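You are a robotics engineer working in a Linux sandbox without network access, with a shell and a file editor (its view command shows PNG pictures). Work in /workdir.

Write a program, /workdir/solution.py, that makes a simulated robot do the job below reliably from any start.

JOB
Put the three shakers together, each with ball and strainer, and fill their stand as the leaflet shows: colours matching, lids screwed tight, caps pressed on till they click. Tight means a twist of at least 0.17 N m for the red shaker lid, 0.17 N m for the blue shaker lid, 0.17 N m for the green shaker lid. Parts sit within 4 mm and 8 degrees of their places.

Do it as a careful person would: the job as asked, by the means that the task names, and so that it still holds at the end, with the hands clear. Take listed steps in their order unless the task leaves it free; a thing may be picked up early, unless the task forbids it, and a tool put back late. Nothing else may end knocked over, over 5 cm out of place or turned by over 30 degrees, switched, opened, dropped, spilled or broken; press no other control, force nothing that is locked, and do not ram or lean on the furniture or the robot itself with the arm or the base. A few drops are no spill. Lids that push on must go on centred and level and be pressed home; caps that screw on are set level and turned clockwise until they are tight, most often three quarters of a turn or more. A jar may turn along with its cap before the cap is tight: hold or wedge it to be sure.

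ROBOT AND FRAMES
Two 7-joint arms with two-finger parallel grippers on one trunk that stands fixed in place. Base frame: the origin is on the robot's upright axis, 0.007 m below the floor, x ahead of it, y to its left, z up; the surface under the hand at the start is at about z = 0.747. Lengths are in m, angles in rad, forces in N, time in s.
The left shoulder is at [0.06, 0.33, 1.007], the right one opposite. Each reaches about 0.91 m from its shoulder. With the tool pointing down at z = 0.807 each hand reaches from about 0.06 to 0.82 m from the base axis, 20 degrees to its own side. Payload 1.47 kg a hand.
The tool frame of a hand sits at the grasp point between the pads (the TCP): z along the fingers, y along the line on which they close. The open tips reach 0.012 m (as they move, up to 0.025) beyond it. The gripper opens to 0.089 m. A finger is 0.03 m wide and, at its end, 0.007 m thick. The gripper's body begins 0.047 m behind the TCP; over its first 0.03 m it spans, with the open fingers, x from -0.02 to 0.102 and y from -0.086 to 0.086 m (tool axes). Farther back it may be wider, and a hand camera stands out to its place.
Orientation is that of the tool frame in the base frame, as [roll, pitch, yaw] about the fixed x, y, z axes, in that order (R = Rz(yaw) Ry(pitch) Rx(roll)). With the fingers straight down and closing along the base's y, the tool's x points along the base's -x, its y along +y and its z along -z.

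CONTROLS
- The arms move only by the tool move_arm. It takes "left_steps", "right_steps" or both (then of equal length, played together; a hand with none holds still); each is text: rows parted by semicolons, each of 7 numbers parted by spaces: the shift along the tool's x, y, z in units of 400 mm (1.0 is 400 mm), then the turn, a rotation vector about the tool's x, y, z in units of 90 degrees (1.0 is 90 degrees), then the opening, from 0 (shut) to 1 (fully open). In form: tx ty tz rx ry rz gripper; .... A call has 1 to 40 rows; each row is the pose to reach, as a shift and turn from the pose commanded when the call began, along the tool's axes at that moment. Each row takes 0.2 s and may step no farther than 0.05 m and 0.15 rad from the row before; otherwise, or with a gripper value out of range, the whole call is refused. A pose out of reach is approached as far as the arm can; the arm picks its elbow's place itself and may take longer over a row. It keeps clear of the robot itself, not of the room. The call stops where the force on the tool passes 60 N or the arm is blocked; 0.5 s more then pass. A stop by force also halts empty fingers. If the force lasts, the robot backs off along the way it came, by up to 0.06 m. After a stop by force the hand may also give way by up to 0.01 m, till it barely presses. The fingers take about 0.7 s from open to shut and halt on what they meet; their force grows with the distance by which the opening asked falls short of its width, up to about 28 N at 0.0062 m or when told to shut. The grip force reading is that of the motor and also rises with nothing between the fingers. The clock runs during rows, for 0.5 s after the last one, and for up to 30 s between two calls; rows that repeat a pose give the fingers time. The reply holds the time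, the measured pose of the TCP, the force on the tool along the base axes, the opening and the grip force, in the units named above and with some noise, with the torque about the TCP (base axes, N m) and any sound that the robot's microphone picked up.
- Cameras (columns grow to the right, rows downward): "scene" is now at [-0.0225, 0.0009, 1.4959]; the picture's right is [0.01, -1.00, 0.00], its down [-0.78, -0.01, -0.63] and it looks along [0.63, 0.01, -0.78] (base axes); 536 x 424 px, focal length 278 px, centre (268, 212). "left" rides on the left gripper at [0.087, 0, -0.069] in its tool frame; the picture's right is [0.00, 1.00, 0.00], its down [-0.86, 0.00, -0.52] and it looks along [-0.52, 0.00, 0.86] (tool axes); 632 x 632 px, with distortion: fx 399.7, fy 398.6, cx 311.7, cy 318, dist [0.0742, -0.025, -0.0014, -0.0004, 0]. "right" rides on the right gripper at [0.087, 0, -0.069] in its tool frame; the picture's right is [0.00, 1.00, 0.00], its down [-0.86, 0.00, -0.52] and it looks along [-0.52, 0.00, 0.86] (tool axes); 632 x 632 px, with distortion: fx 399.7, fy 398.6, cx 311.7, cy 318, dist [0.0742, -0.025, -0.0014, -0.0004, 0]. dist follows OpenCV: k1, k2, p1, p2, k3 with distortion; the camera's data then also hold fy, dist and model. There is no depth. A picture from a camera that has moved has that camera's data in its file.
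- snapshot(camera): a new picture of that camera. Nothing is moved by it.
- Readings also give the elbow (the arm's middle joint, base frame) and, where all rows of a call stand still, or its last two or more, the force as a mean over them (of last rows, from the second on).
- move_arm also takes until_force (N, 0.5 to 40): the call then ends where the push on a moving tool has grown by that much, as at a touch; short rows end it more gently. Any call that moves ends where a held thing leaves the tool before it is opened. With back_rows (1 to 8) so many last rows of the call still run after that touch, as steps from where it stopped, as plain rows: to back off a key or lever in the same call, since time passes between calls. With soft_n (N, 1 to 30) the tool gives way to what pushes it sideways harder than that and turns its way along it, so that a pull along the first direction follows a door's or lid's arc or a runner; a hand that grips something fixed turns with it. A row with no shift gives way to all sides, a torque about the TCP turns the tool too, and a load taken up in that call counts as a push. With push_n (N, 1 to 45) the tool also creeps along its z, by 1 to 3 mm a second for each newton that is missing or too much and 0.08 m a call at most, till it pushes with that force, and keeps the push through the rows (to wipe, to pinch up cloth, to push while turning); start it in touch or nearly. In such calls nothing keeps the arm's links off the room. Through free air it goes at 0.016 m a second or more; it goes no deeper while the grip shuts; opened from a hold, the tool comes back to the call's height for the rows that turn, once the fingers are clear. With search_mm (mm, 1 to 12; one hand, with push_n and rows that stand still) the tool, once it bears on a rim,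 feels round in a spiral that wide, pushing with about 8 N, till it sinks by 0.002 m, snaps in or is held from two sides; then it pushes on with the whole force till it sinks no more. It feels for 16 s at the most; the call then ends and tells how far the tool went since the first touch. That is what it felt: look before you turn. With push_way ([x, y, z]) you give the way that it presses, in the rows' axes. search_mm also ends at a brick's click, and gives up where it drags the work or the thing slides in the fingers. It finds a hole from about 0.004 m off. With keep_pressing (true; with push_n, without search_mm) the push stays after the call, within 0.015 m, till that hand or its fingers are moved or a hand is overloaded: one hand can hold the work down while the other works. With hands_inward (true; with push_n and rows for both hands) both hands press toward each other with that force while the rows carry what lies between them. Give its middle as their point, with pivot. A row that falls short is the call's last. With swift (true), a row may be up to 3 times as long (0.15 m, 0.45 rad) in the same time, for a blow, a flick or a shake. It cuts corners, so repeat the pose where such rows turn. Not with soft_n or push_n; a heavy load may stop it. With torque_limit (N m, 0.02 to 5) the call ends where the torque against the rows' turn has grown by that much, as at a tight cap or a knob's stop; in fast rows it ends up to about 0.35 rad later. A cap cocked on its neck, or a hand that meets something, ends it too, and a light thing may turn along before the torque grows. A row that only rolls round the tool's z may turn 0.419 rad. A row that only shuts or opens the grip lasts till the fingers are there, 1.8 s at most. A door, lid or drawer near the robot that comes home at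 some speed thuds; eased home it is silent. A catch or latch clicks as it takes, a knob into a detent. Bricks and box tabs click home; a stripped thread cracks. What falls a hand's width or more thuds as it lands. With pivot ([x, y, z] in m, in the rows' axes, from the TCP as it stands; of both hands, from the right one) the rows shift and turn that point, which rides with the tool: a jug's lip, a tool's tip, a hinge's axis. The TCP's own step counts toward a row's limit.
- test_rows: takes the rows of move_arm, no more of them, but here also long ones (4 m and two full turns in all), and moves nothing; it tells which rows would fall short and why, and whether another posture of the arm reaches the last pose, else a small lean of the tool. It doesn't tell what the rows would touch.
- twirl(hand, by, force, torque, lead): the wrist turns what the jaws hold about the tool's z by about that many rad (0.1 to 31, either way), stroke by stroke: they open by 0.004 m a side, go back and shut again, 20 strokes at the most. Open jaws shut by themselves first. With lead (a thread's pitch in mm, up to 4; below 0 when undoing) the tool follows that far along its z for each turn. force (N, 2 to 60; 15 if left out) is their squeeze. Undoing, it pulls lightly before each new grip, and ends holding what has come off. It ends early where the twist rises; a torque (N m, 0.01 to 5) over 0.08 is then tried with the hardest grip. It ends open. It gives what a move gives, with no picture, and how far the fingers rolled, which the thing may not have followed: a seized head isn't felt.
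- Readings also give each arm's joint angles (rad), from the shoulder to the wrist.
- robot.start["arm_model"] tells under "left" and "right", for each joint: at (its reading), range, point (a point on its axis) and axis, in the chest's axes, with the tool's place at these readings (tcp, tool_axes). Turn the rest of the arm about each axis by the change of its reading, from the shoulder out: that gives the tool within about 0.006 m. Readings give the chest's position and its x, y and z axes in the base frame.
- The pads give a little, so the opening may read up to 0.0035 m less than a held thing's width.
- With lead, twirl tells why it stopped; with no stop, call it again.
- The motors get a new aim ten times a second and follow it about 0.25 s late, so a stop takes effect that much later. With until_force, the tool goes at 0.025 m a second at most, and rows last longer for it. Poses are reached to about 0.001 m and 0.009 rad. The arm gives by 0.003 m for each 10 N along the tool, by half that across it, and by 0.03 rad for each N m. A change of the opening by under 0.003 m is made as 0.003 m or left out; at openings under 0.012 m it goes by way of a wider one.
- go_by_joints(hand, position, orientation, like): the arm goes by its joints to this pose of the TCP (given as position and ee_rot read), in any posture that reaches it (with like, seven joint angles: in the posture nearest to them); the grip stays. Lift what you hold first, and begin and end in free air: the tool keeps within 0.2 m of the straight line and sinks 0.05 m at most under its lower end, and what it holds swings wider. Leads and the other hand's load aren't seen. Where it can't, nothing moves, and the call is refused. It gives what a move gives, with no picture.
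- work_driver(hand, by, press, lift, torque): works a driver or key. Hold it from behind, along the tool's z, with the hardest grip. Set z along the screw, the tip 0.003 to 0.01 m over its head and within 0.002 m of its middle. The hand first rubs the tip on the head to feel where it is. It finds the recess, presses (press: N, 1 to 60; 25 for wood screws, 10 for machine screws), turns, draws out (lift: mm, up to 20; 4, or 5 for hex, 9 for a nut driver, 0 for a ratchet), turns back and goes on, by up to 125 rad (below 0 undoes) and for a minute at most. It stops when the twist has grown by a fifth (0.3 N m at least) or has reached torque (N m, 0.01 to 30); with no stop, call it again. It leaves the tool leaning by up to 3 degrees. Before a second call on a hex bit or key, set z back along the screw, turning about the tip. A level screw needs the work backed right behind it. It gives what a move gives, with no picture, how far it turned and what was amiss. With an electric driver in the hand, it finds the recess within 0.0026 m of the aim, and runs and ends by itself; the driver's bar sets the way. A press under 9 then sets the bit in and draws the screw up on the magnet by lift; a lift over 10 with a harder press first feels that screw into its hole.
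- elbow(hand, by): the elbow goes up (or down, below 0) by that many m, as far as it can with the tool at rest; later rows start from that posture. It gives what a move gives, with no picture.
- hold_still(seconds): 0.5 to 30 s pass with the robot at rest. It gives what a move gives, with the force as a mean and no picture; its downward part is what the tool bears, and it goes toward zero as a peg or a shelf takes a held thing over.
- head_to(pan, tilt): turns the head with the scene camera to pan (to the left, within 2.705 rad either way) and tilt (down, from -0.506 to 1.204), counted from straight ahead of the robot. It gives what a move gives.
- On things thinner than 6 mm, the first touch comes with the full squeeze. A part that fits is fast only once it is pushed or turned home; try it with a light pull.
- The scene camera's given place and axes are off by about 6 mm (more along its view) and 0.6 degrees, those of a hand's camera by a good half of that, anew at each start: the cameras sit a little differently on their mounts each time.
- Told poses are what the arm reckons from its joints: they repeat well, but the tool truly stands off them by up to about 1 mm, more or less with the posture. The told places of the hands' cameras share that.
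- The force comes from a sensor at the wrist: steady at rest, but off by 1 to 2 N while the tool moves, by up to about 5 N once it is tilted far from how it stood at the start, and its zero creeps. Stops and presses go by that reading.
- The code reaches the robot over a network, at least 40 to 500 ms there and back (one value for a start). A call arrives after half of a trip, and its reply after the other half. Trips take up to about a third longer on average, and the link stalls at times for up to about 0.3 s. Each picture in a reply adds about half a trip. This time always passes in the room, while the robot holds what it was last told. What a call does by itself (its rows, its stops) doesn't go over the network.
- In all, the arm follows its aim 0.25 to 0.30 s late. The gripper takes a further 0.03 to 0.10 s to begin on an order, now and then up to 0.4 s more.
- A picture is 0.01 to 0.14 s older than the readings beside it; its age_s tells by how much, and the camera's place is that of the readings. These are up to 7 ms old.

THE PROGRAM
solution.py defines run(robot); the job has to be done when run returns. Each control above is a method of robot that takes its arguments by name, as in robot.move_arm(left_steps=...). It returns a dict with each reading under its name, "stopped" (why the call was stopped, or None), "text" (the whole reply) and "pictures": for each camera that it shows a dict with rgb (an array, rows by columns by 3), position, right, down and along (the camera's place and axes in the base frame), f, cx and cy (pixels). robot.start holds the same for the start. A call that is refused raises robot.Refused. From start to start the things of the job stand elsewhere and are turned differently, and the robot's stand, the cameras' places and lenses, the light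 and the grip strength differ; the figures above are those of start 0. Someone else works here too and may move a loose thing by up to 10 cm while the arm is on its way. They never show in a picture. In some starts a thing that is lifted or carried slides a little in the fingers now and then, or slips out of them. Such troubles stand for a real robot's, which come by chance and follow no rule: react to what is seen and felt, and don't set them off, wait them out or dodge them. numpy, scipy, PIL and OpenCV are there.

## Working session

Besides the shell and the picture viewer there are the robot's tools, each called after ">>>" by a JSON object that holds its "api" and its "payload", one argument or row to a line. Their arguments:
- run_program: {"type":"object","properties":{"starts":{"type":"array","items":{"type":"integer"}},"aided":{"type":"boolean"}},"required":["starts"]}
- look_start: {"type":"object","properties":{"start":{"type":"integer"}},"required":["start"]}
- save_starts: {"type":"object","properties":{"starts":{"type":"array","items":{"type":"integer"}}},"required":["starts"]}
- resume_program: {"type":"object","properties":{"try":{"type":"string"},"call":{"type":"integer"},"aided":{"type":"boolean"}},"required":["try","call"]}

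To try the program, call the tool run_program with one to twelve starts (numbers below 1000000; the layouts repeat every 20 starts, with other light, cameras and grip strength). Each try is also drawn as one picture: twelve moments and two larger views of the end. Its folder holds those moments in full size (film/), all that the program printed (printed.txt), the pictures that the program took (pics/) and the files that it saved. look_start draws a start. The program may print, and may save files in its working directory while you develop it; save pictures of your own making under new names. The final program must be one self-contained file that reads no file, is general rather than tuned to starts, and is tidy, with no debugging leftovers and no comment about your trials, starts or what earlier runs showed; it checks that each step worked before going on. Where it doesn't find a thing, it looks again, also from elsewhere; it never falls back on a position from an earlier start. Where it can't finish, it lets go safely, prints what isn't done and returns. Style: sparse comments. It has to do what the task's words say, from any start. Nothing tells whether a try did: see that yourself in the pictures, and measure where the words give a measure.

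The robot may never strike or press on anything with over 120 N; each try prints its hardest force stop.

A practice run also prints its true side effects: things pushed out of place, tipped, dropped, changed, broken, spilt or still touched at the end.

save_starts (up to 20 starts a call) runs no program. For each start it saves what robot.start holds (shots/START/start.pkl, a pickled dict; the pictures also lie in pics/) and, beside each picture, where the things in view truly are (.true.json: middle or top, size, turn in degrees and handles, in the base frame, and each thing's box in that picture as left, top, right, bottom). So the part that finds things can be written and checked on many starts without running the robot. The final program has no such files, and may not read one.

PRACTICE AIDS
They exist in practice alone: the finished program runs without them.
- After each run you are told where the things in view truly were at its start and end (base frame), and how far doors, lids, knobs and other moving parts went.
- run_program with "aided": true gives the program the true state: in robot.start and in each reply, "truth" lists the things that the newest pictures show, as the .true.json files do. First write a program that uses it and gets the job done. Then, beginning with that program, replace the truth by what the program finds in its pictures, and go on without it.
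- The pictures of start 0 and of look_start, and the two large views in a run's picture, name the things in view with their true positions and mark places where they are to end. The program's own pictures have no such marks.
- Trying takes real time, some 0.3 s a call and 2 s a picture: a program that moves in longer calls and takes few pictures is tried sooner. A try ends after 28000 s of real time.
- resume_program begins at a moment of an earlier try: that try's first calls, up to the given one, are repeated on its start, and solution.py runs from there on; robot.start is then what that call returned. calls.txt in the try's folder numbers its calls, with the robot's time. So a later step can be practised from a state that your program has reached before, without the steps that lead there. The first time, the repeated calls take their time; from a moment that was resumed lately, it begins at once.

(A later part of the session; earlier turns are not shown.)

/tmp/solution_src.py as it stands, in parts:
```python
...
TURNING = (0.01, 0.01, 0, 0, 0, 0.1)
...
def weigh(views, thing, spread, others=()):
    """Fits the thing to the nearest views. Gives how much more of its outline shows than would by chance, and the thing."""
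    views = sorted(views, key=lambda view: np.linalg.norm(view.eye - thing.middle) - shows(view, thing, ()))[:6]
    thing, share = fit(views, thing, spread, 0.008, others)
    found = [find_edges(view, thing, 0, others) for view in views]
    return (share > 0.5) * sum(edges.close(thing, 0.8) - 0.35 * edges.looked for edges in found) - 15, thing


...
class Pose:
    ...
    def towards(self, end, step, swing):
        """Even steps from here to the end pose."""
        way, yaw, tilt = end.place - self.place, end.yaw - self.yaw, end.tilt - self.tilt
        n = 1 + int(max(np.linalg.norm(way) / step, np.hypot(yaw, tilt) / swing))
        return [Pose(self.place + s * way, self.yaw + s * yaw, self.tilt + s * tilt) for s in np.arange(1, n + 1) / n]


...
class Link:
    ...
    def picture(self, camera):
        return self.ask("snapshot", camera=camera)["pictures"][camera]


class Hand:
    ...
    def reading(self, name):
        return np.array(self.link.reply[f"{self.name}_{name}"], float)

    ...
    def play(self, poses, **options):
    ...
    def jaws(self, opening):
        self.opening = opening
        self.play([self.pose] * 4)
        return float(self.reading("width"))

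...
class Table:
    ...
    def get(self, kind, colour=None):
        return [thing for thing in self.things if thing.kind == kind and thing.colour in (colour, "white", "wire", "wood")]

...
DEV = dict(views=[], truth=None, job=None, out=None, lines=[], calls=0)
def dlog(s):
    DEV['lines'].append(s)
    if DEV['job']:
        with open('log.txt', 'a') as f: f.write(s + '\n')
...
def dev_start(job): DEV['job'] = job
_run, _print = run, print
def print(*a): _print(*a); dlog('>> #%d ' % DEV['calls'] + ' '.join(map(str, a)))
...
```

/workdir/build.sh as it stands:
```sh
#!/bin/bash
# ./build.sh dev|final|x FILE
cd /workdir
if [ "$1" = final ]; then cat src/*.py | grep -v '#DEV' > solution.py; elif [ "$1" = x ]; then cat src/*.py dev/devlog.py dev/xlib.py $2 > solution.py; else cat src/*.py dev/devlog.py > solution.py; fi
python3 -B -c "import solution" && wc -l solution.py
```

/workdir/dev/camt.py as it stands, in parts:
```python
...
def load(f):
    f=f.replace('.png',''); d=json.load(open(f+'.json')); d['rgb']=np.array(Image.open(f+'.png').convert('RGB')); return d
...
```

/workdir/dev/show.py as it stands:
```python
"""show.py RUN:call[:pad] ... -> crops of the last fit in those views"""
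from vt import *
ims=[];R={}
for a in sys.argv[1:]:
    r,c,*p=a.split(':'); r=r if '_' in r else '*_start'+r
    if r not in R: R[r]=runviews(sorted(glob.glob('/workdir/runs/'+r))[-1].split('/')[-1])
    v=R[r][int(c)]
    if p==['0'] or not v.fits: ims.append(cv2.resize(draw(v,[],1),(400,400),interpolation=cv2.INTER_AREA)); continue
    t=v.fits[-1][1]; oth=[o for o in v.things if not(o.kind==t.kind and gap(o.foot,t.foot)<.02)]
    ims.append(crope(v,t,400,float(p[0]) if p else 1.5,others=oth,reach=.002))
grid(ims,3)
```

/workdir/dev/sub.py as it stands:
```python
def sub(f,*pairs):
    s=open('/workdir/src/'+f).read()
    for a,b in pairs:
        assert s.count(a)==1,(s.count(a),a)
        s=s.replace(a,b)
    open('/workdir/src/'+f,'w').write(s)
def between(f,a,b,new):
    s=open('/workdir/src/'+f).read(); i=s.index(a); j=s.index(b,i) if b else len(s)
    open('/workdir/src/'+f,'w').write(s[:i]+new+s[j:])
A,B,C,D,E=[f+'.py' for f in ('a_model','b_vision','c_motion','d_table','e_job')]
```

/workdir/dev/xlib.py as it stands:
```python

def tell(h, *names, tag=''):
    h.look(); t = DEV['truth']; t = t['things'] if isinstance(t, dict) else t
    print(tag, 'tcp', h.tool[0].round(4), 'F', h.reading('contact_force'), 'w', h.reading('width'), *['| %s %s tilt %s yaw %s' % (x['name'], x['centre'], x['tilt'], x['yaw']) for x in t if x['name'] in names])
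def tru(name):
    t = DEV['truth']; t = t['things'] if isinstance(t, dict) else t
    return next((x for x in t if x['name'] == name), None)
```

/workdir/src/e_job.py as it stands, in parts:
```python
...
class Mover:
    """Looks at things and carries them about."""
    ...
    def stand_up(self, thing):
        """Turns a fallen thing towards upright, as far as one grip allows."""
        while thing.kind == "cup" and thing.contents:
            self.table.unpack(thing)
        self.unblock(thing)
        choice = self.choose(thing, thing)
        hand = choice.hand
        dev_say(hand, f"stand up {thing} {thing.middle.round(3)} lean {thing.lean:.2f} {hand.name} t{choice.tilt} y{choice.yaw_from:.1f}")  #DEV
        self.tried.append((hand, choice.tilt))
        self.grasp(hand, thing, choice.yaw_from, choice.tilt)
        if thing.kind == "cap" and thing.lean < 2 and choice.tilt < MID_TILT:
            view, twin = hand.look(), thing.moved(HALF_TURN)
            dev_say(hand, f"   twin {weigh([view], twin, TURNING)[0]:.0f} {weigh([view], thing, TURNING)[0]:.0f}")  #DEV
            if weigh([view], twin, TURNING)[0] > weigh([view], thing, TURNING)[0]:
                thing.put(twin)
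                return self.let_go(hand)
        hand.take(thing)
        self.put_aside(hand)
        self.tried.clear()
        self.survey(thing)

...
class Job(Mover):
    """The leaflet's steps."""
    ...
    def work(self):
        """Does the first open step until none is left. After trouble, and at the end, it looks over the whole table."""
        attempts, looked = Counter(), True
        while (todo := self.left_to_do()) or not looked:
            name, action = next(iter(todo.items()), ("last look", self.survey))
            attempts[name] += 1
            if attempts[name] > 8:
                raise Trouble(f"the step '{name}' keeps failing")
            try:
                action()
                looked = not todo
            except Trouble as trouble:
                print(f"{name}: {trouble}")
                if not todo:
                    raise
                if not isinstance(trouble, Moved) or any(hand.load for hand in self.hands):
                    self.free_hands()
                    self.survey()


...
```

View /workdir/dev/m.png

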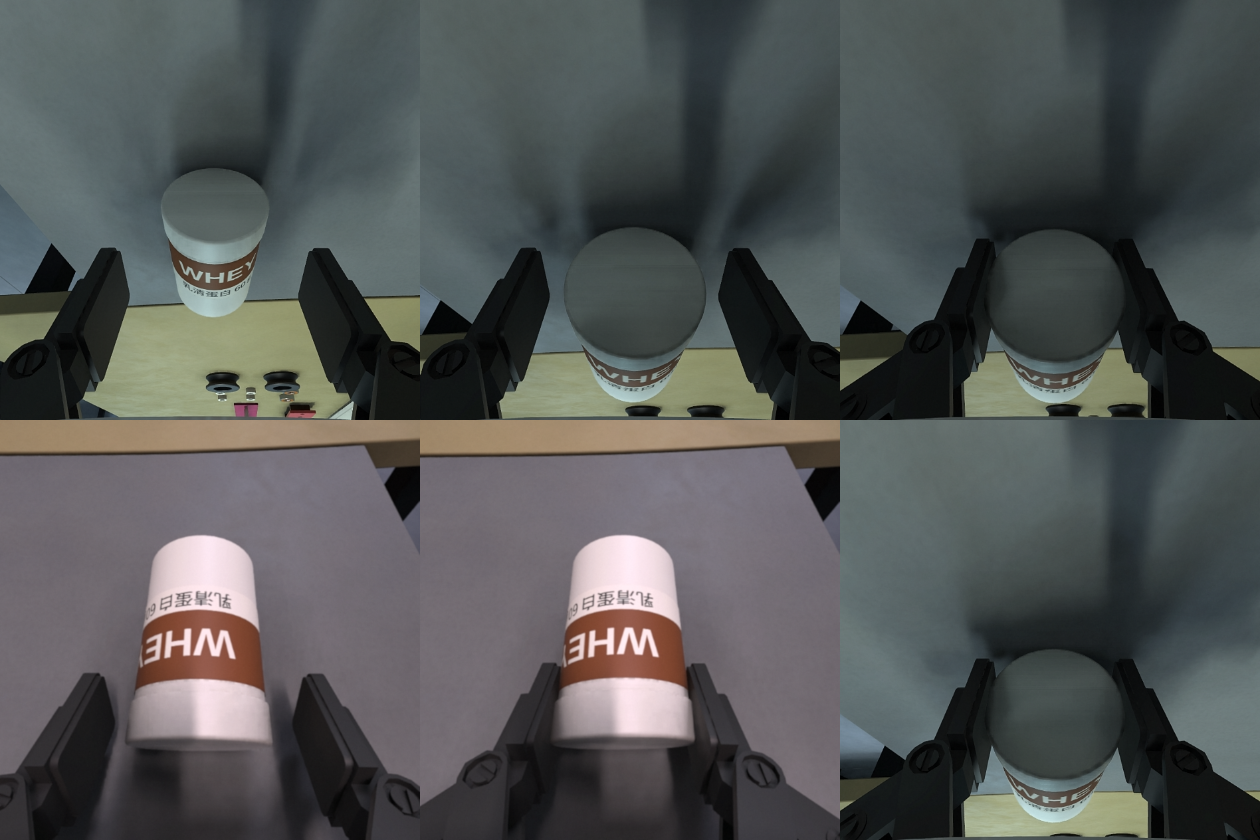

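```bash
cd /workdir && cat > dev/x10.py <<'E'
def _run(robot):
    job = Job(robot); dev_start(job)
    print(robot.start['text'][:900])
    tell(job.hands[0], 'whey tub')
    job.link.picture('scene')
E
./build.sh x dev/x10.py
```

```text
1734 solution.py
```

>>> {"api": "resume_program", "payload": {
  "try": "044_start122",
  "call": 736,
  "aided": true
}}

```text
start 122: the program ran to its end; ended at 1637 s after 2 calls; force stops 0; side effects: sk tub is still touched; picture: runs/046_start122/film.png
truly, at the start (base frame, m): shaker stand middle [0.703, 0.083, 0.764], turned -90.0 degrees; red shaker cup middle [0.522, 0.328, 0.826], turned -76.0 degrees; whisk ball middle [0.561, 0.257, 0.765], turned 176.0 degrees; strainer middle [0.701, 0.385, 0.759], turned 158.0 degrees; blue shaker cup middle [0.851, 0.171, 0.826], turned -158.0 degrees; whisk ball middle [0.509, 0.406, 0.765], turned 119.0 degrees; strainer middle [0.577, 0.008, 0.759], turned -115.0 degrees; green shaker cup middle [0.615, 0.331, 0.826], turned 16.0 degrees; whisk ball middle [0.829, 0.302, 0.765], turned 18.0 degrees; strainer middle [0.469, -0.048, 0.759], turned -99.0 degrees; whey tub middle [0.516, -0.28, 0.79], turned -105.0 degrees; red shaker lid middle [0.707, -0.282, 0.769], turned 35.0 degrees; red spout cap middle [0.437, -0.218, 0.757], turned -110.0 degrees; blue shaker lid middle [0.568, 0.119, 0.769], turned -10.0 degrees; blue spout cap middle [0.581, -0.156, 0.757], turned 36.0 degrees; green shaker lid middle [0.704, -0.171, 0.769], turned -153.0 degrees
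truly, at the end (base frame, m): shaker stand middle [0.703, 0.083, 0.764], turned -90.0 degrees; red shaker cup middle [0.702, 0.218, 0.834], turned -109.0 degrees; blue shaker cup middle [0.703, 0.128, 0.834], turned -177.0 degrees; green shaker cup middle [0.704, 0.039, 0.834], turned -78.0 degrees; whey tub middle [0.501, 0.0, 0.83], turned -136.0 degrees; red shaker lid middle [0.702, 0.218, 0.919], turned -113.0 degrees; red spout cap middle [0.702, 0.218, 0.935], turned -41.0 degrees; blue shaker lid middle [0.703, 0.128, 0.919], turned 97.0 degrees; blue spout cap middle [0.703, 0.128, 0.935], turned 74.0 degrees; green shaker lid middle [0.704, 0.039, 0.919], turned -26.0 degrees; green spout cap middle [0.704, 0.039, 0.935], turned -118.0 degrees; leaflet middle [0.888, -0.115, 0.881], turned -90.0 degrees; address label middle [0.557, 0.705, 0.823], turned -90.0 degrees
time_s: 1636.7
left_position: [0.2998, 0.5001, 1.1]
left_ee_rot: [3.136, -0.007, 0.004]
left_contact_force: [-0.5, -0.2, -0.4]
left_torque: [0.04, -0.07, 0.03]
left_width: 0.0884
left_finger_force: 0.1
left_joint angles: [-0.033, -0.686, -0.384, 2.201, -0.232, 1.587, -0.337]
left_elbow: [-0.0892, 0.345, 1.2651]
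right_position: [0.4965, -0.0028, 0.866]
right_ee_rot: [3.142, -1.292, 0.641]
right_contact_force: [-0.8, 0.3, 0.0]
right_torque: [-0.14, 0.13, -0.03]
right_width: 0.0536
right_finger_force: 28.1
right_joint angles: [0.565, 0.663, 0.087, 2.513, 0.009, -1.325, -0.056]
right_elbow: [0.245, -0.2069, 1.2059]
right joints allow a turn about the tool's z of: [5.061, -5.061]
chest position: [0.0, 0.0, 1.0069]
chest axes: [[1.0, 0.0, 0.0], [0.0, 1.0, 0.0], [0.0, 0.0, 1.0]]
head pan, tilt: [0.051, 0.89]
stops so far: 2
 tcp [0.2998 0.5001 1.1   ] F [-0.5 -0.2 -0.4] w 0.0884 | whey tub [0.501, 0.0, 0.83] tilt 1 yaw -136.0
```

```bash
cd /workdir && ./build.sh dev; grep -H "twin" runs/*/log.txt | cut -c1-120; grep -H "found .* cap" runs/*/log.txt | cut -c1-170; cd dev; python3 show.py 045_start126:655:2 045_start126:659:2 045_start126:667:2 045_start126:671:2 045_start126:795:2 045_start126:799:2
```

```text
1722 solution.py
runs/031_start80/log.txt:   twin -2 6 |#188 1083s
runs/031_start80/log.txt:   twin -9 -0 |#248 1225s
runs/045_start126/log.txt:   twin 1 -3 |#660 1455s
runs/045_start126/log.txt:   twin -6 1 |#800 1768s
runs/027_start81/log.txt:   #300 found blue cap 
runs/027_start81/log.txt:   #344 found blue cap 
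runs/027_start81/log.txt:   #388 found blue cap 
runs/031_start80/log.txt:   #180 found blue cap 87.60 [ 0.482 -0.135  0.761] l1.59 y-0.0 | 86.40 [ 0.482 -0.135  0.761] l1.56 y3.1
runs/031_start80/log.txt:   #240 found blue cap 183.00 [ 0.484 -0.14   0.755] l0.03 y0.7 | 107.00 [ 0.484 -0.14   0.756] l3.11 y-2.4
runs/031_start80/log.txt:   #302 found green cap 121.00 [0.444 0.161 0.755] l0.01 y1.7 | 14.00 [0.444 0.161 0.756] l3.11 y1.7
runs/042_start111/log.txt:   #547 found red cap 179.00 [0.581 0.247 0.742] l0.02 y0.9 | 114.70 [0.581 0.247 0.742] l3.12 y-2.1
runs/043_start103/log.txt:   #488 found red cap 0.40 [0.374 0.7   0.748] l1.54 y0.0 | -11.35 [0.256 0.701 0.748] l1.57 y1.7
runs/043_start103/log.txt:   #588 found red cap -7.45 [0.374 0.701 0.748] l1.56 y0.1 | -10.90 [0.37  0.702 0.748] l1.57 y2.8
runs/043_start103/log.txt:   #634 found red cap -4.40 [0.41  0.753 0.747] l1.57 y0.5 | -7.50 [0.408 0.757 0.748] l1.55 y-2.8
runs/043_start103/log.txt:   #680 found red cap -4.40 [0.41  0.753 0.747] l1.57 y0.5 | -7.50 [0.408 0.757 0.748] l1.55 y-2.8
runs/045_start126/log.txt:   #589 found green cap 270.00 [0.567 0.076 0.742] l3.08 y0.5 | 132.00 [0.567 0.076 0.743] l0.04 y-2.4
runs/045_start126/log.txt:   #652 found green cap 79.40 [ 0.506 -0.005  0.746] l1.60 y-0.6 | 64.60 [ 0.506 -0.005  0.746] l1.56 y2.5
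runs/045_start126/log.txt:   #729 found green cap 173.00 [ 0.498 -0.002  0.742] l3.12 y0.3 | 82.00 [ 0.498 -0.002  0.743] l0.00 y2.0
runs/045_start126/log.txt:   #792 found green cap 80.40 [0.508 0.    0.746] l1.56 y-0.6 | 79.80 [0.508 0.001 0.745] l1.59 y2.5
runs/045_start126/log.txt:   #856 found green cap 124.00 [ 0.502 -0.001  0.741] l0.01 y-0.6 | 43.00 [ 0.502 -0.001  0.741] l3.12 y-3.1
```

View /workdir/dev/m.png

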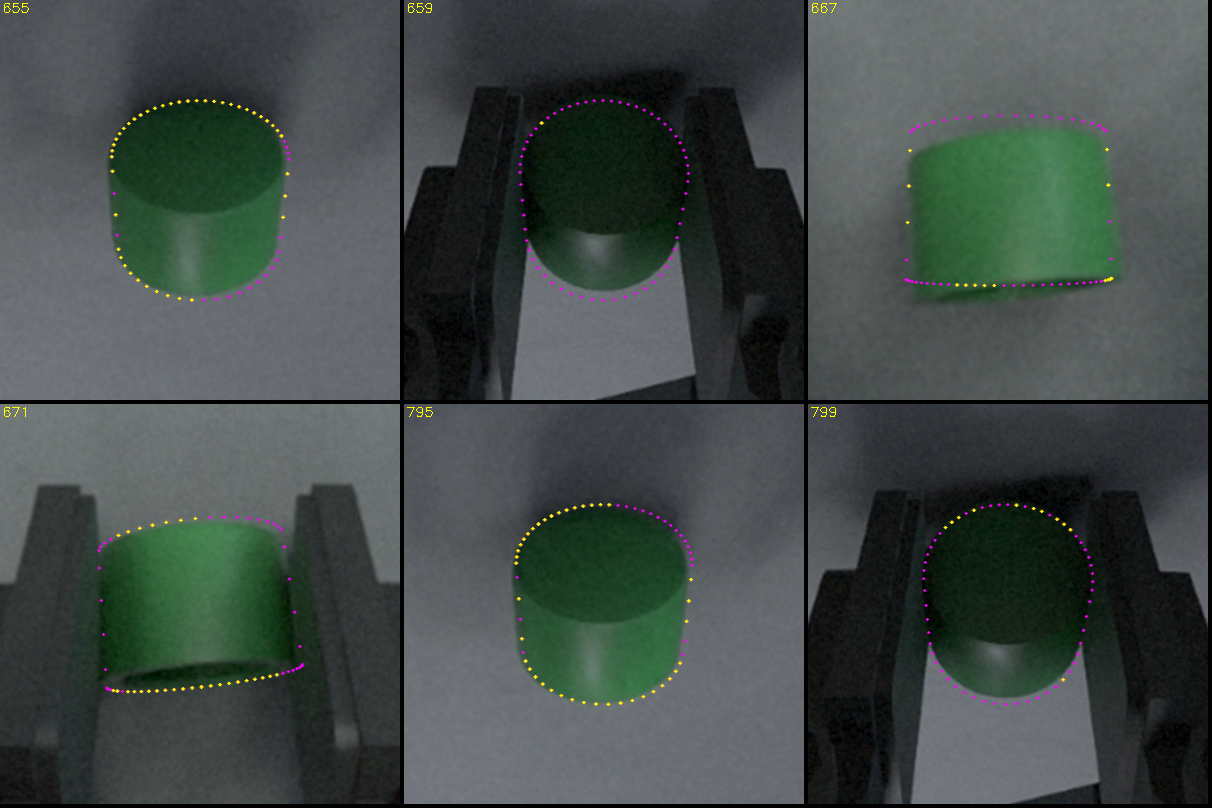

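```bash
cd /workdir/dev && python3 - <<'E'
from sub import *
sub(E,('if weigh([view], twin, TURNING)[0] > weigh([view], thing, TURNING)[0]:','if weigh([view], twin, TURNING)[0] > weigh([view], thing, TURNING)[0] + 9:'),
 ('attempts[name] > 8','attempts[name] > 12'))
E
cat > chaos.py <<'E'
import random
CHAOS = dict(p=dict(cup=.16, ball=.08, strainer=.3, lid=.3, cap=.4, tub=.6, shaker=.3), armed=False)
_take, _follow = Hand.take, Hand.follow
_transfer = Mover.transfer
def transfer_(s, thing, base):
    CHAOS['armed'] = random.random() < CHAOS['p'].get(thing.kind, 0) and thing
    try: return _transfer(s, thing, base)
    finally: CHAOS['armed'] = False
Mover.transfer = transfer_
def follow_(s, path, step=0.035, swing=0.13, **o):
    if s.load and s.load is CHAOS['armed'] and len(path) > 5:
        CHAOS['armed'] = False
        poses = [p for a, b in zip([s.pose] + path, path) for p in a.towards(b, step, swing)]
        k = random.randint(1, min(len(poses), 21))
        s.play(poses[:k])
        dlog('>> DROP %s at %s row %d/%d' % (s.load, s.load.foot.round(3), k, len(poses)))
        s.opening = float(s.reading('width')) + .014; s.play([s.pose] * 2); s.jaws(0)
    return _follow(s, path, step, swing, **o)
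Hand.follow = follow_
def print(*a): dlog('>> #%d ' % DEV['calls'] + ' '.join(map(str, a))); str(a[0]).startswith(('All', 'Stopped')) and _print(str(a[0])[:90])
E
cd .. && ./build.sh x dev/chaos.py
```

```text
1749 solution.py
```

>>> {"api": "run_program", "payload": {
  "starts": [0,1,2,3,4,5],
  "aided": true
}}

```text
start 0: the program ran to its end; ended at 3937 s after 1759 calls; force stops 0; side effects: none; picture: runs/047_start0/film.png
truly, at the start (base frame, m): shaker stand middle [0.689, 0.073, 0.763], turned -86.0 degrees; red shaker cup middle [0.552, 0.211, 0.825], turned -177.0 degrees; whisk ball middle [0.418, 0.064, 0.764], turned -177.0 degrees; strainer middle [0.722, 0.318, 0.758], turned -22.0 degrees; blue shaker cup middle [0.818, 0.325, 0.825], turned -105.0 degrees; whisk ball middle [0.575, 0.378, 0.764], turned -67.0 degrees; strainer middle [0.532, 0.041, 0.758], turned 55.0 degrees; green shaker cup middle [0.473, 0.303, 0.825], turned 118.0 degrees; whisk ball middle [0.582, 0.312, 0.764], turned -44.0 degrees; strainer middle [0.435, -0.085, 0.758], turned 115.0 degrees; whey tub middle [0.444, -0.249, 0.789], turned 81.0 degrees; red shaker lid middle [0.713, -0.326, 0.768], turned -92.0 degrees; red spout cap middle [0.614, -0.29, 0.756], turned 102.0 degrees; blue shaker lid middle [0.618, -0.374, 0.768], turned -117.0 degrees; blue spout cap middle [0.593, -0.075, 0.756], turned 61.0 degrees; green shaker lid middle [0.686, -0.223, 0.768], turned -121.0 degrees
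truly, at the end (base frame, m): shaker stand middle [0.689, 0.073, 0.763], turned -86.0 degrees; red shaker cup middle [0.68, 0.207, 0.833], turned 138.0 degrees; strainer middle [0.681, 0.207, 0.909], turned -44.0 degrees; blue shaker cup middle [0.687, 0.118, 0.833], turned -130.0 degrees; strainer middle [0.687, 0.118, 0.908], turned 62.0 degrees; green shaker cup middle [0.441, 0.101, 0.825], turned 91.0 degrees; whey tub middle [0.444, -0.249, 0.789], turned 81.0 degrees; red shaker lid middle [0.68, 0.207, 0.918], turned 49.0 degrees; red spout cap middle [0.614, -0.29, 0.756], turned 102.0 degrees; blue shaker lid middle [0.687, 0.118, 0.918], turned 114.0 degrees; blue spout cap middle [0.561, -0.001, 0.756], turned 17.0 degrees; green shaker lid middle [0.441, 0.101, 0.916], turned -16.0 degrees; green spout cap middle [0.458, 0.016, 0.756], turned -10.0 degrees; address label middle [0.493, 0.652, 0.822], turned -87.0 degrees; label feeder middle [0.519, 0.654, 0.785], turned -87.0 degrees
Stopped because the step 'green cap upright' keeps failing. Not done: green cap upright, g

start 1: the program ran to its end; ended at 1463 s after 651 calls; force stops 0; side effects: none; picture: runs/047_start1/film.png
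truly, at the start (base frame, m): shaker stand middle [0.68, 0.202, 0.763], turned -85.0 degrees; red shaker cup middle [0.838, 0.462, 0.825], turned -74.0 degrees; whisk ball middle [0.405, 0.518, 0.764], turned 106.0 degrees; strainer middle [0.531, 0.358, 0.758], turned -170.0 degrees; blue shaker cup middle [0.67, 0.507, 0.825], turned -139.0 degrees; whisk ball middle [0.546, 0.555, 0.764], turned 178.0 degrees; strainer middle [0.495, 0.15, 0.758], turned -171.0 degrees; green shaker cup middle [0.48, 0.501, 0.825], turned -80.0 degrees; whisk ball middle [0.451, 0.207, 0.764], turned -77.0 degrees; strainer middle [0.826, 0.287, 0.758], turned 30.0 degrees; whey tub middle [0.446, 0.296, 0.789], turned -158.0 degrees; red shaker lid middle [0.59, -0.159, 0.768], turned 178.0 degrees; red spout cap middle [0.486, -0.216, 0.756], turned -134.0 degrees; blue shaker lid middle [0.491, -0.082, 0.768], turned 165.0 degrees; blue spout cap middle [0.534, 0.007, 0.756], turned -23.0 degrees; green shaker lid middle [0.633, -0.068, 0.768], turned 9.0 degrees
truly, at the end (base frame, m): shaker stand middle [0.68, 0.202, 0.763], turned -85.0 degrees; red shaker cup middle [0.668, 0.337, 0.833], turned -110.0 degrees; strainer middle [0.668, 0.338, 0.908], turned 139.0 degrees; blue shaker cup middle [0.677, 0.247, 0.833], turned 143.0 degrees; strainer middle [0.677, 0.248, 0.908], turned -178.0 degrees; green shaker cup middle [0.684, 0.157, 0.833], turned -140.0 degrees; strainer middle [0.684, 0.156, 0.908], turned 18.0 degrees; whey tub middle [0.58, 0.18, 0.789], turned 156.0 degrees; red shaker lid middle [0.668, 0.337, 0.918], turned -13.0 degrees; red spout cap middle [0.486, -0.216, 0.756], turned -134.0 degrees; blue shaker lid middle [0.677, 0.247, 0.918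], turned -61.0 degrees; blue spout cap middle [0.534, 0.007, 0.756], turned -23.0 degrees; green shaker lid middle [0.633, -0.068, 0.768], turned 9.0 degrees; green spout cap middle [0.599, 0.066, 0.756], turned -21.0 degrees; cable sheave middle [0.551, -0.534, 0.756], turned -85.0 degrees
Stopped because not every part could be found. Not done: green shaker's lid, green lid tig

start 2: the program ran to its end; ended at 1832 s after 760 calls; force stops 0; side effects: sk lid green on the floor; picture: runs/047_start2/film.png
truly, at the start (base frame, m): shaker stand middle [0.703, 0.083, 0.764], turned -90.0 degrees; red shaker cup middle [0.522, 0.328, 0.826], turned -76.0 degrees; whisk ball middle [0.561, 0.257, 0.765], turned 176.0 degrees; blue shaker cup middle [0.851, 0.171, 0.826], turned -158.0 degrees; whisk ball middle [0.509, 0.406, 0.765], turned 119.0 degrees; strainer middle [0.577, 0.008, 0.759], turned -115.0 degrees; green shaker cup middle [0.615, 0.331, 0.826], turned 16.0 degrees; whisk ball middle [0.829, 0.302, 0.765], turned 18.0 degrees; strainer middle [0.469, -0.048, 0.759], turned -99.0 degrees; whey tub middle [0.516, -0.28, 0.79], turned -105.0 degrees; red shaker lid middle [0.707, -0.282, 0.769], turned 35.0 degrees; red spout cap middle [0.437, -0.218, 0.757], turned -110.0 degrees; blue shaker lid middle [0.568, 0.119, 0.769], turned -10.0 degrees; blue spout cap middle [0.581, -0.156, 0.757], turned 36.0 degrees; green shaker lid middle [0.704, -0.171, 0.769], turned -153.0 degrees; green spout cap middle [0.522, -0.209, 0.757], turned 135.0 degrees
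truly, at the end (base frame, m): shaker stand middle [0.703, 0.083, 0.764], turned -90.0 degrees; red shaker cup middle [0.703, 0.218, 0.834], turned -13.0 degrees; strainer middle [0.703, 0.218, 0.909], turned -115.0 degrees; blue shaker cup middle [0.703, 0.128, 0.834], turned 172.0 degrees; strainer middle [0.703, 0.128, 0.909], turned -128.0 degrees; green shaker cup middle [0.501, 0.0, 0.826], turned -22.0 degrees; strainer middle [0.5, 0.0, 0.901], turned -70.0 degrees; whey tub middle [0.516, -0.28, 0.79], turned -105.0 degrees; red shaker lid middle [0.703, 0.218, 0.919], turned -4.0 degrees; red spout cap middle [0.437, -0.218, 0.757], turned -110.0 degrees; blue shaker lid middle [0.703, 0.128, 0.919], turned 82.0 degrees; blue spout cap middle [0.581, -0.156, 0.757], turned 36.0 degrees; green shaker lid middle [0.138, 0.139, 0.075], turned 41.0 degrees; green spout cap middle [0.522, -0.209, 0.757], turned 135.0 degrees; cable sheave middle [0.514, -0.64, 0.757], turned -90.0 degrees; address label middle [0.557, 0.705, 0.823], turned -90.0 degrees
Stopped because not every part could be found. Not done: green shaker's lid, green lid tig

start 3: the program ran to its end; ended at 629 s after 265 calls; force stops 0; side effects: sk ball2 on the floor; picture: runs/047_start3/film.png
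truly, at the start (base frame, m): shaker stand middle [0.686, -0.045, 0.75], turned -87.0 degrees; red shaker cup middle [0.84, 0.342, 0.812], turned -95.0 degrees; whisk ball middle [0.522, 0.288, 0.751], turned 88.0 degrees; strainer middle [0.585, -0.078, 0.745], turned -53.0 degrees; blue shaker cup middle [0.663, 0.353, 0.812], turned 108.0 degrees; whisk ball middle [0.461, 0.099, 0.751], turned 93.0 degrees; strainer middle [0.553, 0.221, 0.745], turned -178.0 degrees; green shaker cup middle [0.641, 0.226, 0.812], turned -70.0 degrees; whisk ball middle [0.404, 0.157, 0.751], turned 144.0 degrees; strainer middle [0.565, 0.133, 0.745], turned 158.0 degrees; whey tub middle [0.555, 0.041, 0.776], turned -130.0 degrees; red shaker lid middle [0.692, -0.409, 0.755], turned 31.0 degrees; red spout cap middle [0.523, -0.113, 0.743], turned 29.0 degrees; blue shaker lid middle [0.583, -0.326, 0.755], turned 36.0 degrees; blue spout cap middle [0.524, -0.402, 0.743], turned 1.0 degrees; green shaker lid middle [0.571, -0.227, 0.755], turned 177.0 degrees
truly, at the end (base frame, m): shaker stand middle [0.687, -0.045, 0.75], turned -87.0 degrees; red shaker cup middle [0.681, 0.09, 0.82], turned -117.0 degrees; strainer middle [0.585, -0.078, 0.745], turned -53.0 degrees; blue shaker cup middle [0.685, 0.0, 0.82], turned 55.0 degrees; whisk ball middle [0.461, 0.099, 0.751], turned 93.0 degrees; strainer middle [0.553, 0.221, 0.745], turned -178.0 degrees; green shaker cup middle [0.69, -0.09, 0.82], turned -116.0 degrees; strainer middle [0.565, 0.133, 0.745], turned 158.0 degrees; whey tub middle [0.555, 0.041, 0.776], turned -130.0 degrees; red shaker lid middle [0.692, -0.409, 0.755], turned 31.0 degrees; red spout cap middle [0.523, -0.113, 0.743], turned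 29.0 degrees; blue shaker lid middle [0.583, -0.326, 0.755], turned 36.0 degrees; blue spout cap middle [0.524, -0.402, 0.743], turned 1.0 degrees; green shaker lid middle [0.571, -0.227, 0.755], turned 177.0 degrees; green spout cap middle [0.51, -0.464, 0.743], turned 133.0 degrees; address label middle [0.491, 0.567, 0.809], turned -86.0 degrees
Stopped because not every part could be found. Not done: blue shaker's ball, green shaker'

start 4: the program ran to its end; ended at 3229 s after 1415 calls; force stops 0; side effects: none; picture: runs/047_start4/film.png
truly, at the start (base frame, m): shaker stand middle [0.743, 0.136, 0.762], turned -96.0 degrees; red shaker cup middle [0.542, 0.298, 0.824], turned -86.0 degrees; strainer middle [0.623, 0.43, 0.757], turned 43.0 degrees; blue shaker cup middle [0.619, 0.106, 0.824], turned 95.0 degrees; whisk ball middle [0.639, 0.351, 0.764], turned -168.0 degrees; strainer middle [0.493, 0.002, 0.757], turned -34.0 degrees; green shaker cup middle [0.685, 0.522, 0.824], turned -101.0 degrees; whisk ball middle [0.805, 0.376, 0.764], turned 64.0 degrees; strainer middle [0.58, 0.188, 0.757], turned 57.0 degrees; whey tub middle [0.497, -0.249, 0.788], turned 145.0 degrees; red shaker lid middle [0.711, -0.126, 0.767], turned 74.0 degrees; red spout cap middle [0.547, 0.113, 0.756], turned 36.0 degrees; blue shaker lid middle [0.495, -0.1, 0.767], turned -51.0 degrees; blue spout cap middle [0.633, -0.273, 0.756], turned 115.0 degrees; green shaker lid middle [0.605, -0.119, 0.767], turned 142.0 degrees; green spout cap middle [0.6, -0.009, 0.756], turned 129.0 degrees
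truly, at the end (base frame, m): shaker stand middle [0.743, 0.136, 0.762], turned -96.0 degrees; red shaker cup middle [0.758, 0.269, 0.832], turned -8.0 degrees; blue shaker cup middle [0.748, 0.181, 0.832], turned 83.0 degrees; strainer middle [0.738, 0.09, 0.907], turned -29.0 degrees; green shaker cup middle [0.738, 0.09, 0.832], turned -153.0 degrees; whey tub middle [0.497, -0.249, 0.788], turned 145.0 degrees; red shaker lid middle [0.758, 0.269, 0.918], turned 176.0 degrees; red spout cap middle [0.758, 0.269, 0.934], turned 40.0 degrees; blue shaker lid middle [0.748, 0.181, 0.918], turned 97.0 degrees; blue spout cap middle [0.748, 0.181, 0.934], turned -148.0 degrees; green shaker lid middle [0.738, 0.09, 0.917], turned -65.0 degrees; green spout cap middle [0.659, 0.06, 0.756], turned 120.0 degrees; cable sheave middle [0.503, -0.603, 0.755], turned -94.0 degrees
Stopped because the step 'green shaker's cap' keeps failing. Not done: green shaker's cap,

start 5: the program ran to its end; ended at 1699 s after 691 calls; force stops 0; side effects: sk ball0 on the floor; sk cup green on the floor; sk sieve2 on the floor; sk lid green on the floor; picture: runs/047_start5/film.png
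truly, at the start (base frame, m): shaker stand middle [0.695, -0.055, 0.76], turned -91.0 degrees; red shaker cup middle [0.84, 0.035, 0.821], turned -50.0 degrees; whisk ball middle [0.446, 0.091, 0.761], turned 89.0 degrees; strainer middle [0.57, -0.139, 0.754], turned 35.0 degrees; blue shaker cup middle [0.541, 0.11, 0.821], turned -40.0 degrees; whisk ball middle [0.659, 0.25, 0.761], turned -135.0 degrees; strainer middle [0.575, 0.25, 0.754], turned 74.0 degrees; green shaker cup middle [0.647, 0.335, 0.821], turned -6.0 degrees; whisk ball middle [0.452, 0.294, 0.761], turned 79.0 degrees; strainer middle [0.491, -0.219, 0.754], turned -173.0 degrees; whey tub middle [0.529, -0.043, 0.786], turned 118.0 degrees; red shaker lid middle [0.66, -0.427, 0.765], turned -35.0 degrees; red spout cap middle [0.471, -0.149, 0.753], turned 12.0 degrees; blue shaker lid middle [0.544, -0.311, 0.765], turned -35.0 degrees; blue spout cap middle [0.482, -0.439, 0.753], turned -157.0 degrees; green shaker lid middle [0.66, -0.305, 0.765], turned 152.0 degrees
truly, at the end (base frame, m): shaker stand middle [0.695, -0.055, 0.76], turned -91.0 degrees; red shaker cup middle [0.698, 0.08, 0.829], turned -66.0 degrees; strainer middle [0.696, -0.01, 0.904], turned 3.0 degrees; blue shaker cup middle [0.696, -0.01, 0.829], turned -50.0 degrees; strainer middle [0.698, 0.079, 0.904], turned 47.0 degrees; green shaker cup middle [0.504, 0.151, 0.031], turned 27.0 degrees; whey tub middle [0.529, -0.043, 0.786], turned 118.0 degrees; red shaker lid middle [0.698, 0.08, 0.915], turned 173.0 degrees; red spout cap middle [0.471, -0.149, 0.753], turned 12.0 degrees; blue shaker lid middle [0.696, -0.01, 0.915], turned -175.0 degrees; blue spout cap middle [0.482, -0.439, 0.753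], turned -157.0 degrees; green shaker lid middle [0.466, 0.228, 0.034], turned 28.0 degrees; green spout cap middle [0.44, -0.388, 0.753], turned -103.0 degrees; address label middle [0.564, 0.57, 0.819], turned -91.0 degrees; label feeder middle [0.59, 0.57, 0.781], turned -91.0 degrees
Stopped because not every part could be found. Not done: green shaker in the stand, red sh
```

```bash
cd /workdir && ./build.sh final; for s in 0 1; do echo == $s; grep -E ">>|found|stand up|stock|twin" runs/047_start$s/log.txt | cut -c1-135 | head -48; done
```

```text
1640 solution.py
== 0
   #51 stock red cup d(2.0 -3.0 -0.2) q0.88
   #51 stock blue cup d(1.5 -4.0 -0.2) q0.83
   #51 stock green cup d(-1.7 -5.2 -0.2) q0.93
>> DROP red cup at [0.552 0.211 0.8  ] row 2/11
>> #77 red cup in the stand: the red cup slipped out of the fingers
   #128 stock ball d(0.5 1.0 0.0) q0.58
   #128 found red cup 329.00 [0.551 0.21  0.825] l0.00 y2.6 | -15.00 [ 0.665 -0.299  0.773] l1.57 y-0.5
>> DROP green lid at [ 0.536 -0.094  0.922] row 11/18
>> #432 green shaker's lid: the green lid slipped out of the fingers
   #483 found green lid 231.95 [ 0.543 -0.073  0.77 ] l2.48 y-1.8 | -15.00 [ 0.544 -0.068  0.777] l0.16 y1.6
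>> DROP blue cap at [ 0.44  -0.04   0.831] row 9/13
>> #512 green lid upright: the blue cap slipped out of the fingers
   #563 found blue cap 224.40 [ 0.416 -0.077  0.757] l3.11 y2.9 | 114.85 [ 0.416 -0.077  0.758] l0.02 y2.5
stand up green lid [ 0.543 -0.073  0.77 ] lean 2.48 right t-0.25 y-1.8 |#563 1204s
   #626 found green lid 184.65 [ 0.537 -0.071  0.778] l1.59 y0.5 | -15.00 [ 0.531 -0.075  0.774] l0.02 y2.7
stand up green lid [ 0.537 -0.071  0.778] lean 1.59 right t-0.25 y0.5 |#626 1352s
   #689 found green lid 221.00 [ 0.561 -0.061  0.768] l0.01 y-2.4 | -15.00 [ 0.561 -0.069  0.765] l1.62 y-1.5
stand up blue cap [ 0.416 -0.077  0.757] lean 3.11 right t-0.25 y0.4 |#689 1503s
   #752 found blue cap 104.80 [ 0.44  -0.039  0.761] l1.61 y0.6 | 94.40 [ 0.44  -0.039  0.761] l1.54 y-2.5
>> #768 blue cap upright: the blue cap was hemmed in
stand up blue cap [ 0.44  -0.039  0.761] lean 1.61 right t-0.25 y0.6 |#768 1686s
   twin -15 4 |#778 1704s
   #834 found blue cap 185.00 [0.478 0.002 0.756] l0.01 y-2.0 | 113.00 [0.478 0.002 0.756] l3.13 y1.9
>> DROP green cap at [0.562 0.048 0.832] row 11/17
>> #879 green lid tight: the green cap slipped out of the fingers
   #930 found green cap 126.60 [0.591 0.014 0.761] l1.62 y-2.9 | 121.40 [0.591 0.014 0.761] l1.52 y0.2
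stand up green cap [0.591 0.014 0.761] lean 1.62 left t-0.25 y-2.9 |#930 2030s
   twin -15 -15 |#938 2053s
   #997 found green cap 198.20 [ 0.462 -0.001  0.757] l3.09 y-2.9 | 110.50 [ 0.462 -0.001  0.759] l0.04 y0.4
stand up green cap [ 0.462 -0.001  0.757] lean 3.09 left t-0.25 y-0.7 |#997 2185s
   #1060 found green cap 99.80 [0.462 0.001 0.761] l1.62 y-0.1 | 88.20 [0.462 0.001 0.761] l1.52 y3.0
stand up green cap [0.462 0.001 0.761] lean 1.62 left t-0.25 y-0.1 |#1060 2332s
   twin -1 6 |#1068 2354s
   #1124 found green cap 153.20 [ 0.459 -0.001  0.756] l0.01 y-0.2 | 66.95 [ 0.459 -0.001  0.756] l3.12 y3.0
>> DROP green cap at [0.56  0.081 0.831] row 11/15
>> #1135 green lid tight: the green cap slipped out of the fingers
   #1186 found green cap 242.00 [0.563 0.061 0.757] l3.08 y-0.2 | 143.00 [0.562 0.061 0.758] l0.02 y2.7
stand up green cap [0.563 0.061 0.757] lean 3.08 left t-0.25 y-1.5 |#1186 2617s
   #1251 found green cap 77.00 [ 0.463 -0.001  0.761] l1.53 y3.0 | 63.55 [ 0.463 -0.001  0.761] l1.62 y-0.1
stand up green cap [ 0.463 -0.001  0.761] lean 1.53 left t1.0 y-0.1 |#1251 2768s
   #1315 found green cap 185.35 [0.459 0.    0.757] l3.10 y-3.0 | 107.90 [0.459 0.001 0.758] l0.02 y0.1
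stand up green cap [0.459 0.    0.757] lean 3.10 left t-0.25 y-0.7 |#1315 2915s
   #1380 found green cap 96.60 [ 0.462 -0.003  0.761] l1.51 y3.1 | 94.55 [ 0.462 -0.003  0.761] l1.63 y-0.1
stand up green cap [ 0.462 -0.003  0.761] lean 1.51 left t1.0 y-0.1 |#1380 3064s
   #1444 found green cap 185.30 [0.461 0.    0.757] l3.09 y3.1 | 115.55 [0.461 0.    0.758] l0.03 y0.3
stand up green cap [0.461 0.    0.757] lean 3.09 left t-0.25 y-0.7 |#1444 3213s
   #1507 found green cap 91.40 [ 0.462 -0.004  0.761] l1.51 y3.1 | 89.95 [ 0.462 -0.004  0.761] l1.63 y-0.1
stand up green cap [ 0.462 -0.004  0.761] lean 1.51 left t1.0 y-0.1 |#1507 3359s
== 1
   #49 stock red cup d(9.7 1.5 0.5) q0.79
   #49 stock blue cup d(6.9 1.5 0.4) q0.84
   #49 stock green cup d(9.0 1.1 -0.1) q0.86
>> DROP strainer at [0.826 0.287 0.794] row 2/19
>> #60 stand within reach: the strainer slipped out of the fingers
   #111 stock ball d(-0.0 1.0 0.0) q0.41
   #111 stock ball d(3.2 -0.6 0.0) q0.39
   #111 found strainer 400.40 [0.826 0.286 0.741] l3.09 y-3.0 | 368.70 [0.827 0.287 0.759] l0.04 y0.1
>> DROP ball at [0.404 0.518 0.82 ] row 1/21
>> #202 blue shaker's ball: the ball slipped out of the fingers
   #252 found ball 0.52 [0.404 0.52  0.765] l0.00 y0.0
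>> DROP tub at [0.581 0.18  0.768] row 12/13
>> DROP green cup at [0.684 0.157 0.8  ] row 1/14
>> #510 green shaker's lid: the green cup slipped out of the fingers
   #559 found green cup -15.00 [ 0.641 -0.014  0.766] l1.71 y-1.7 | -15.00 [ 0.62  -0.016  0.767] l1.67 y-1.2
>> #559 the green cup is not to be seen; looking again
   #605 found green cup -15.00 [ 0.64  -0.018  0.766] l1.67 y-1.5 | -15.00 [ 0.664 -0.026  0.768] l1.64 y-2.0
>> #605 the green cup is not to be seen; looking again
   #651 found green cup -15.00 [ 0.644 -0.012  0.771] l1.65 y-1.8 | -15.00 [ 0.615 -0.015  0.768] l1.71 y-1.3
>> #651 the green cup is not to be seen; looking again
>> #651 Stopped because not every part could be found. Not done: green shaker's lid, green lid tight, green shaker in the stand, red sh
```

```bash
cd /workdir && for s in 4; do echo == $s; grep -E ">>|found|stand up|stock|twin" runs/047_start$s/log.txt | cut -c1-135 | head -28; done; for s in 2 3 5; do echo == $s; grep -E ">> DROP|>> #" runs/047_start$s/log.txt | grep -v slipped | cut -c1-100; done
```

```text
== 4
>> DROP red cap at [0.587 0.103 0.791] row 5/10
>> #192 red shaker's lid: the red cap slipped out of the fingers
   #243 found red cap 179.00 [0.591 0.111 0.755] l0.02 y-2.9 | 94.00 [0.591 0.111 0.756] l3.14 y0.1
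>> DROP red lid at [ 0.655 -0.101  0.921] row 7/18
>> #273 red shaker's lid: the red lid slipped out of the fingers
   #324 stock green lid d(6.1 4.9 -3.1) q0.08
   #324 found red lid 225.80 [ 0.627 -0.1    0.769] l2.48 y-2.5 | -15.00 [ 0.63  -0.099  0.776] l0.14 y-2.1
   #324 found green lid 165.70 [ 0.582 -0.126  0.768] l0.01 y-2.5 | -15.00 [ 0.574 -0.128  0.769] l1.63 y-2.9
stand up red lid [ 0.627 -0.1    0.769] lean 2.48 right t0.6 y0.6 |#324 682s thud
   #387 found red lid 155.05 [ 0.688 -0.124  0.777] l1.58 y2.0 | -15.00 [ 0.694 -0.125  0.767] l0.19 y2.8
stand up red lid [ 0.688 -0.124  0.777] lean 1.58 right t-0.25 y2.0 |#387 850s
   #459 stock red cup d(6.5 2.3 -2.5) q0.18
   #459 found red cup 313.30 [0.514 0.029 0.824] l0.00 y1.8 | -15.00 [0.512 0.109 0.77 ] l1.74 y1.3
   #459 found red lid 220.00 [0.527 0.163 0.767] l0.01 y-0.7 | -15.00 [0.529 0.17  0.767] l1.66 y1.0
>> DROP red lid at [0.499 0.111 0.922] row 7/13
>> #470 red shaker's lid: the red lid slipped out of the fingers
   #521 found red lid 133.00 [0.499 0.11  0.768] l0.02 y0.0 | -15.00 [0.492 0.109 0.769] l1.71 y-2.9
>> DROP green shaker at [0.709 0.079 0.798] row 9/14
>> #772 blue shaker's cap: the blue cap slipped out of the fingers
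   #823 stock green shaker d(0.2 -1.0 -0.9) q0.57
   #823 found blue cap 188.00 [0.597 0.052 0.756] l0.02 y3.0 | 127.00 [0.597 0.052 0.756] l3.12 y-0.0
>> DROP green cap at [ 0.6   -0.009  0.892] row 3/15
>> #858 green shaker's cap: the green cap slipped out of the fingers
   #909 found green cap 160.80 [0.659 0.059 0.755] l0.03 y-2.9 | 101.45 [0.659 0.059 0.756] l3.12 y-0.1
>> #909 green shaker's cap: the green cap can't be gripped where it is
   #955 stock green shaker d(0.0 0.0 0.1) q0.59
>> #955 green shaker's cap: the green cap can't be gripped where it is
   #1001 stock green shaker d(-0.0 -0.0 -0.1) q0.57
== 2
>> DROP ball at [0.658 0.059 0.931] row 13/17
>> DROP red shaker at [0.558 0.076 0.92 ] row 9/22
>> DROP blue shaker at [0.516 0.014 0.801] row 4/15
>> DROP green lid at [ 0.461 -0.03   0.922] row 17/18
>> #668 the green lid is not to be seen; looking again
>> #714 the green lid is not to be seen; looking again
>> #760 the green lid is not to be seen; looking again
>> #760 Stopped because not every part could be found. Not done: green shaker's lid, green lid tight
== 3
>> DROP ball at [0.405 0.157 0.806] row 1/18
>> #173 the ball is not to be seen; looking again
>> #219 the ball is not to be seen; looking again
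>> #265 the ball is not to be seen; looking again
>> #265 Stopped because not every part could be found. Not done: blue shaker's ball, green shaker's 
== 5
>> #137 green shaker's ball: the ball is not where it was
>> DROP green lid at [ 0.561 -0.175  0.919] row 10/21
>> DROP green shaker at [0.512 0.011 0.876] row 6/19
>> #598 the green shaker is not to be seen; looking again
>> #644 the green shaker is not to be seen; looking again
>> #691 the green shaker is not to be seen; looking again
>> #691 Stopped because not every part could be found. Not done: green shaker in the stand, red shak
```

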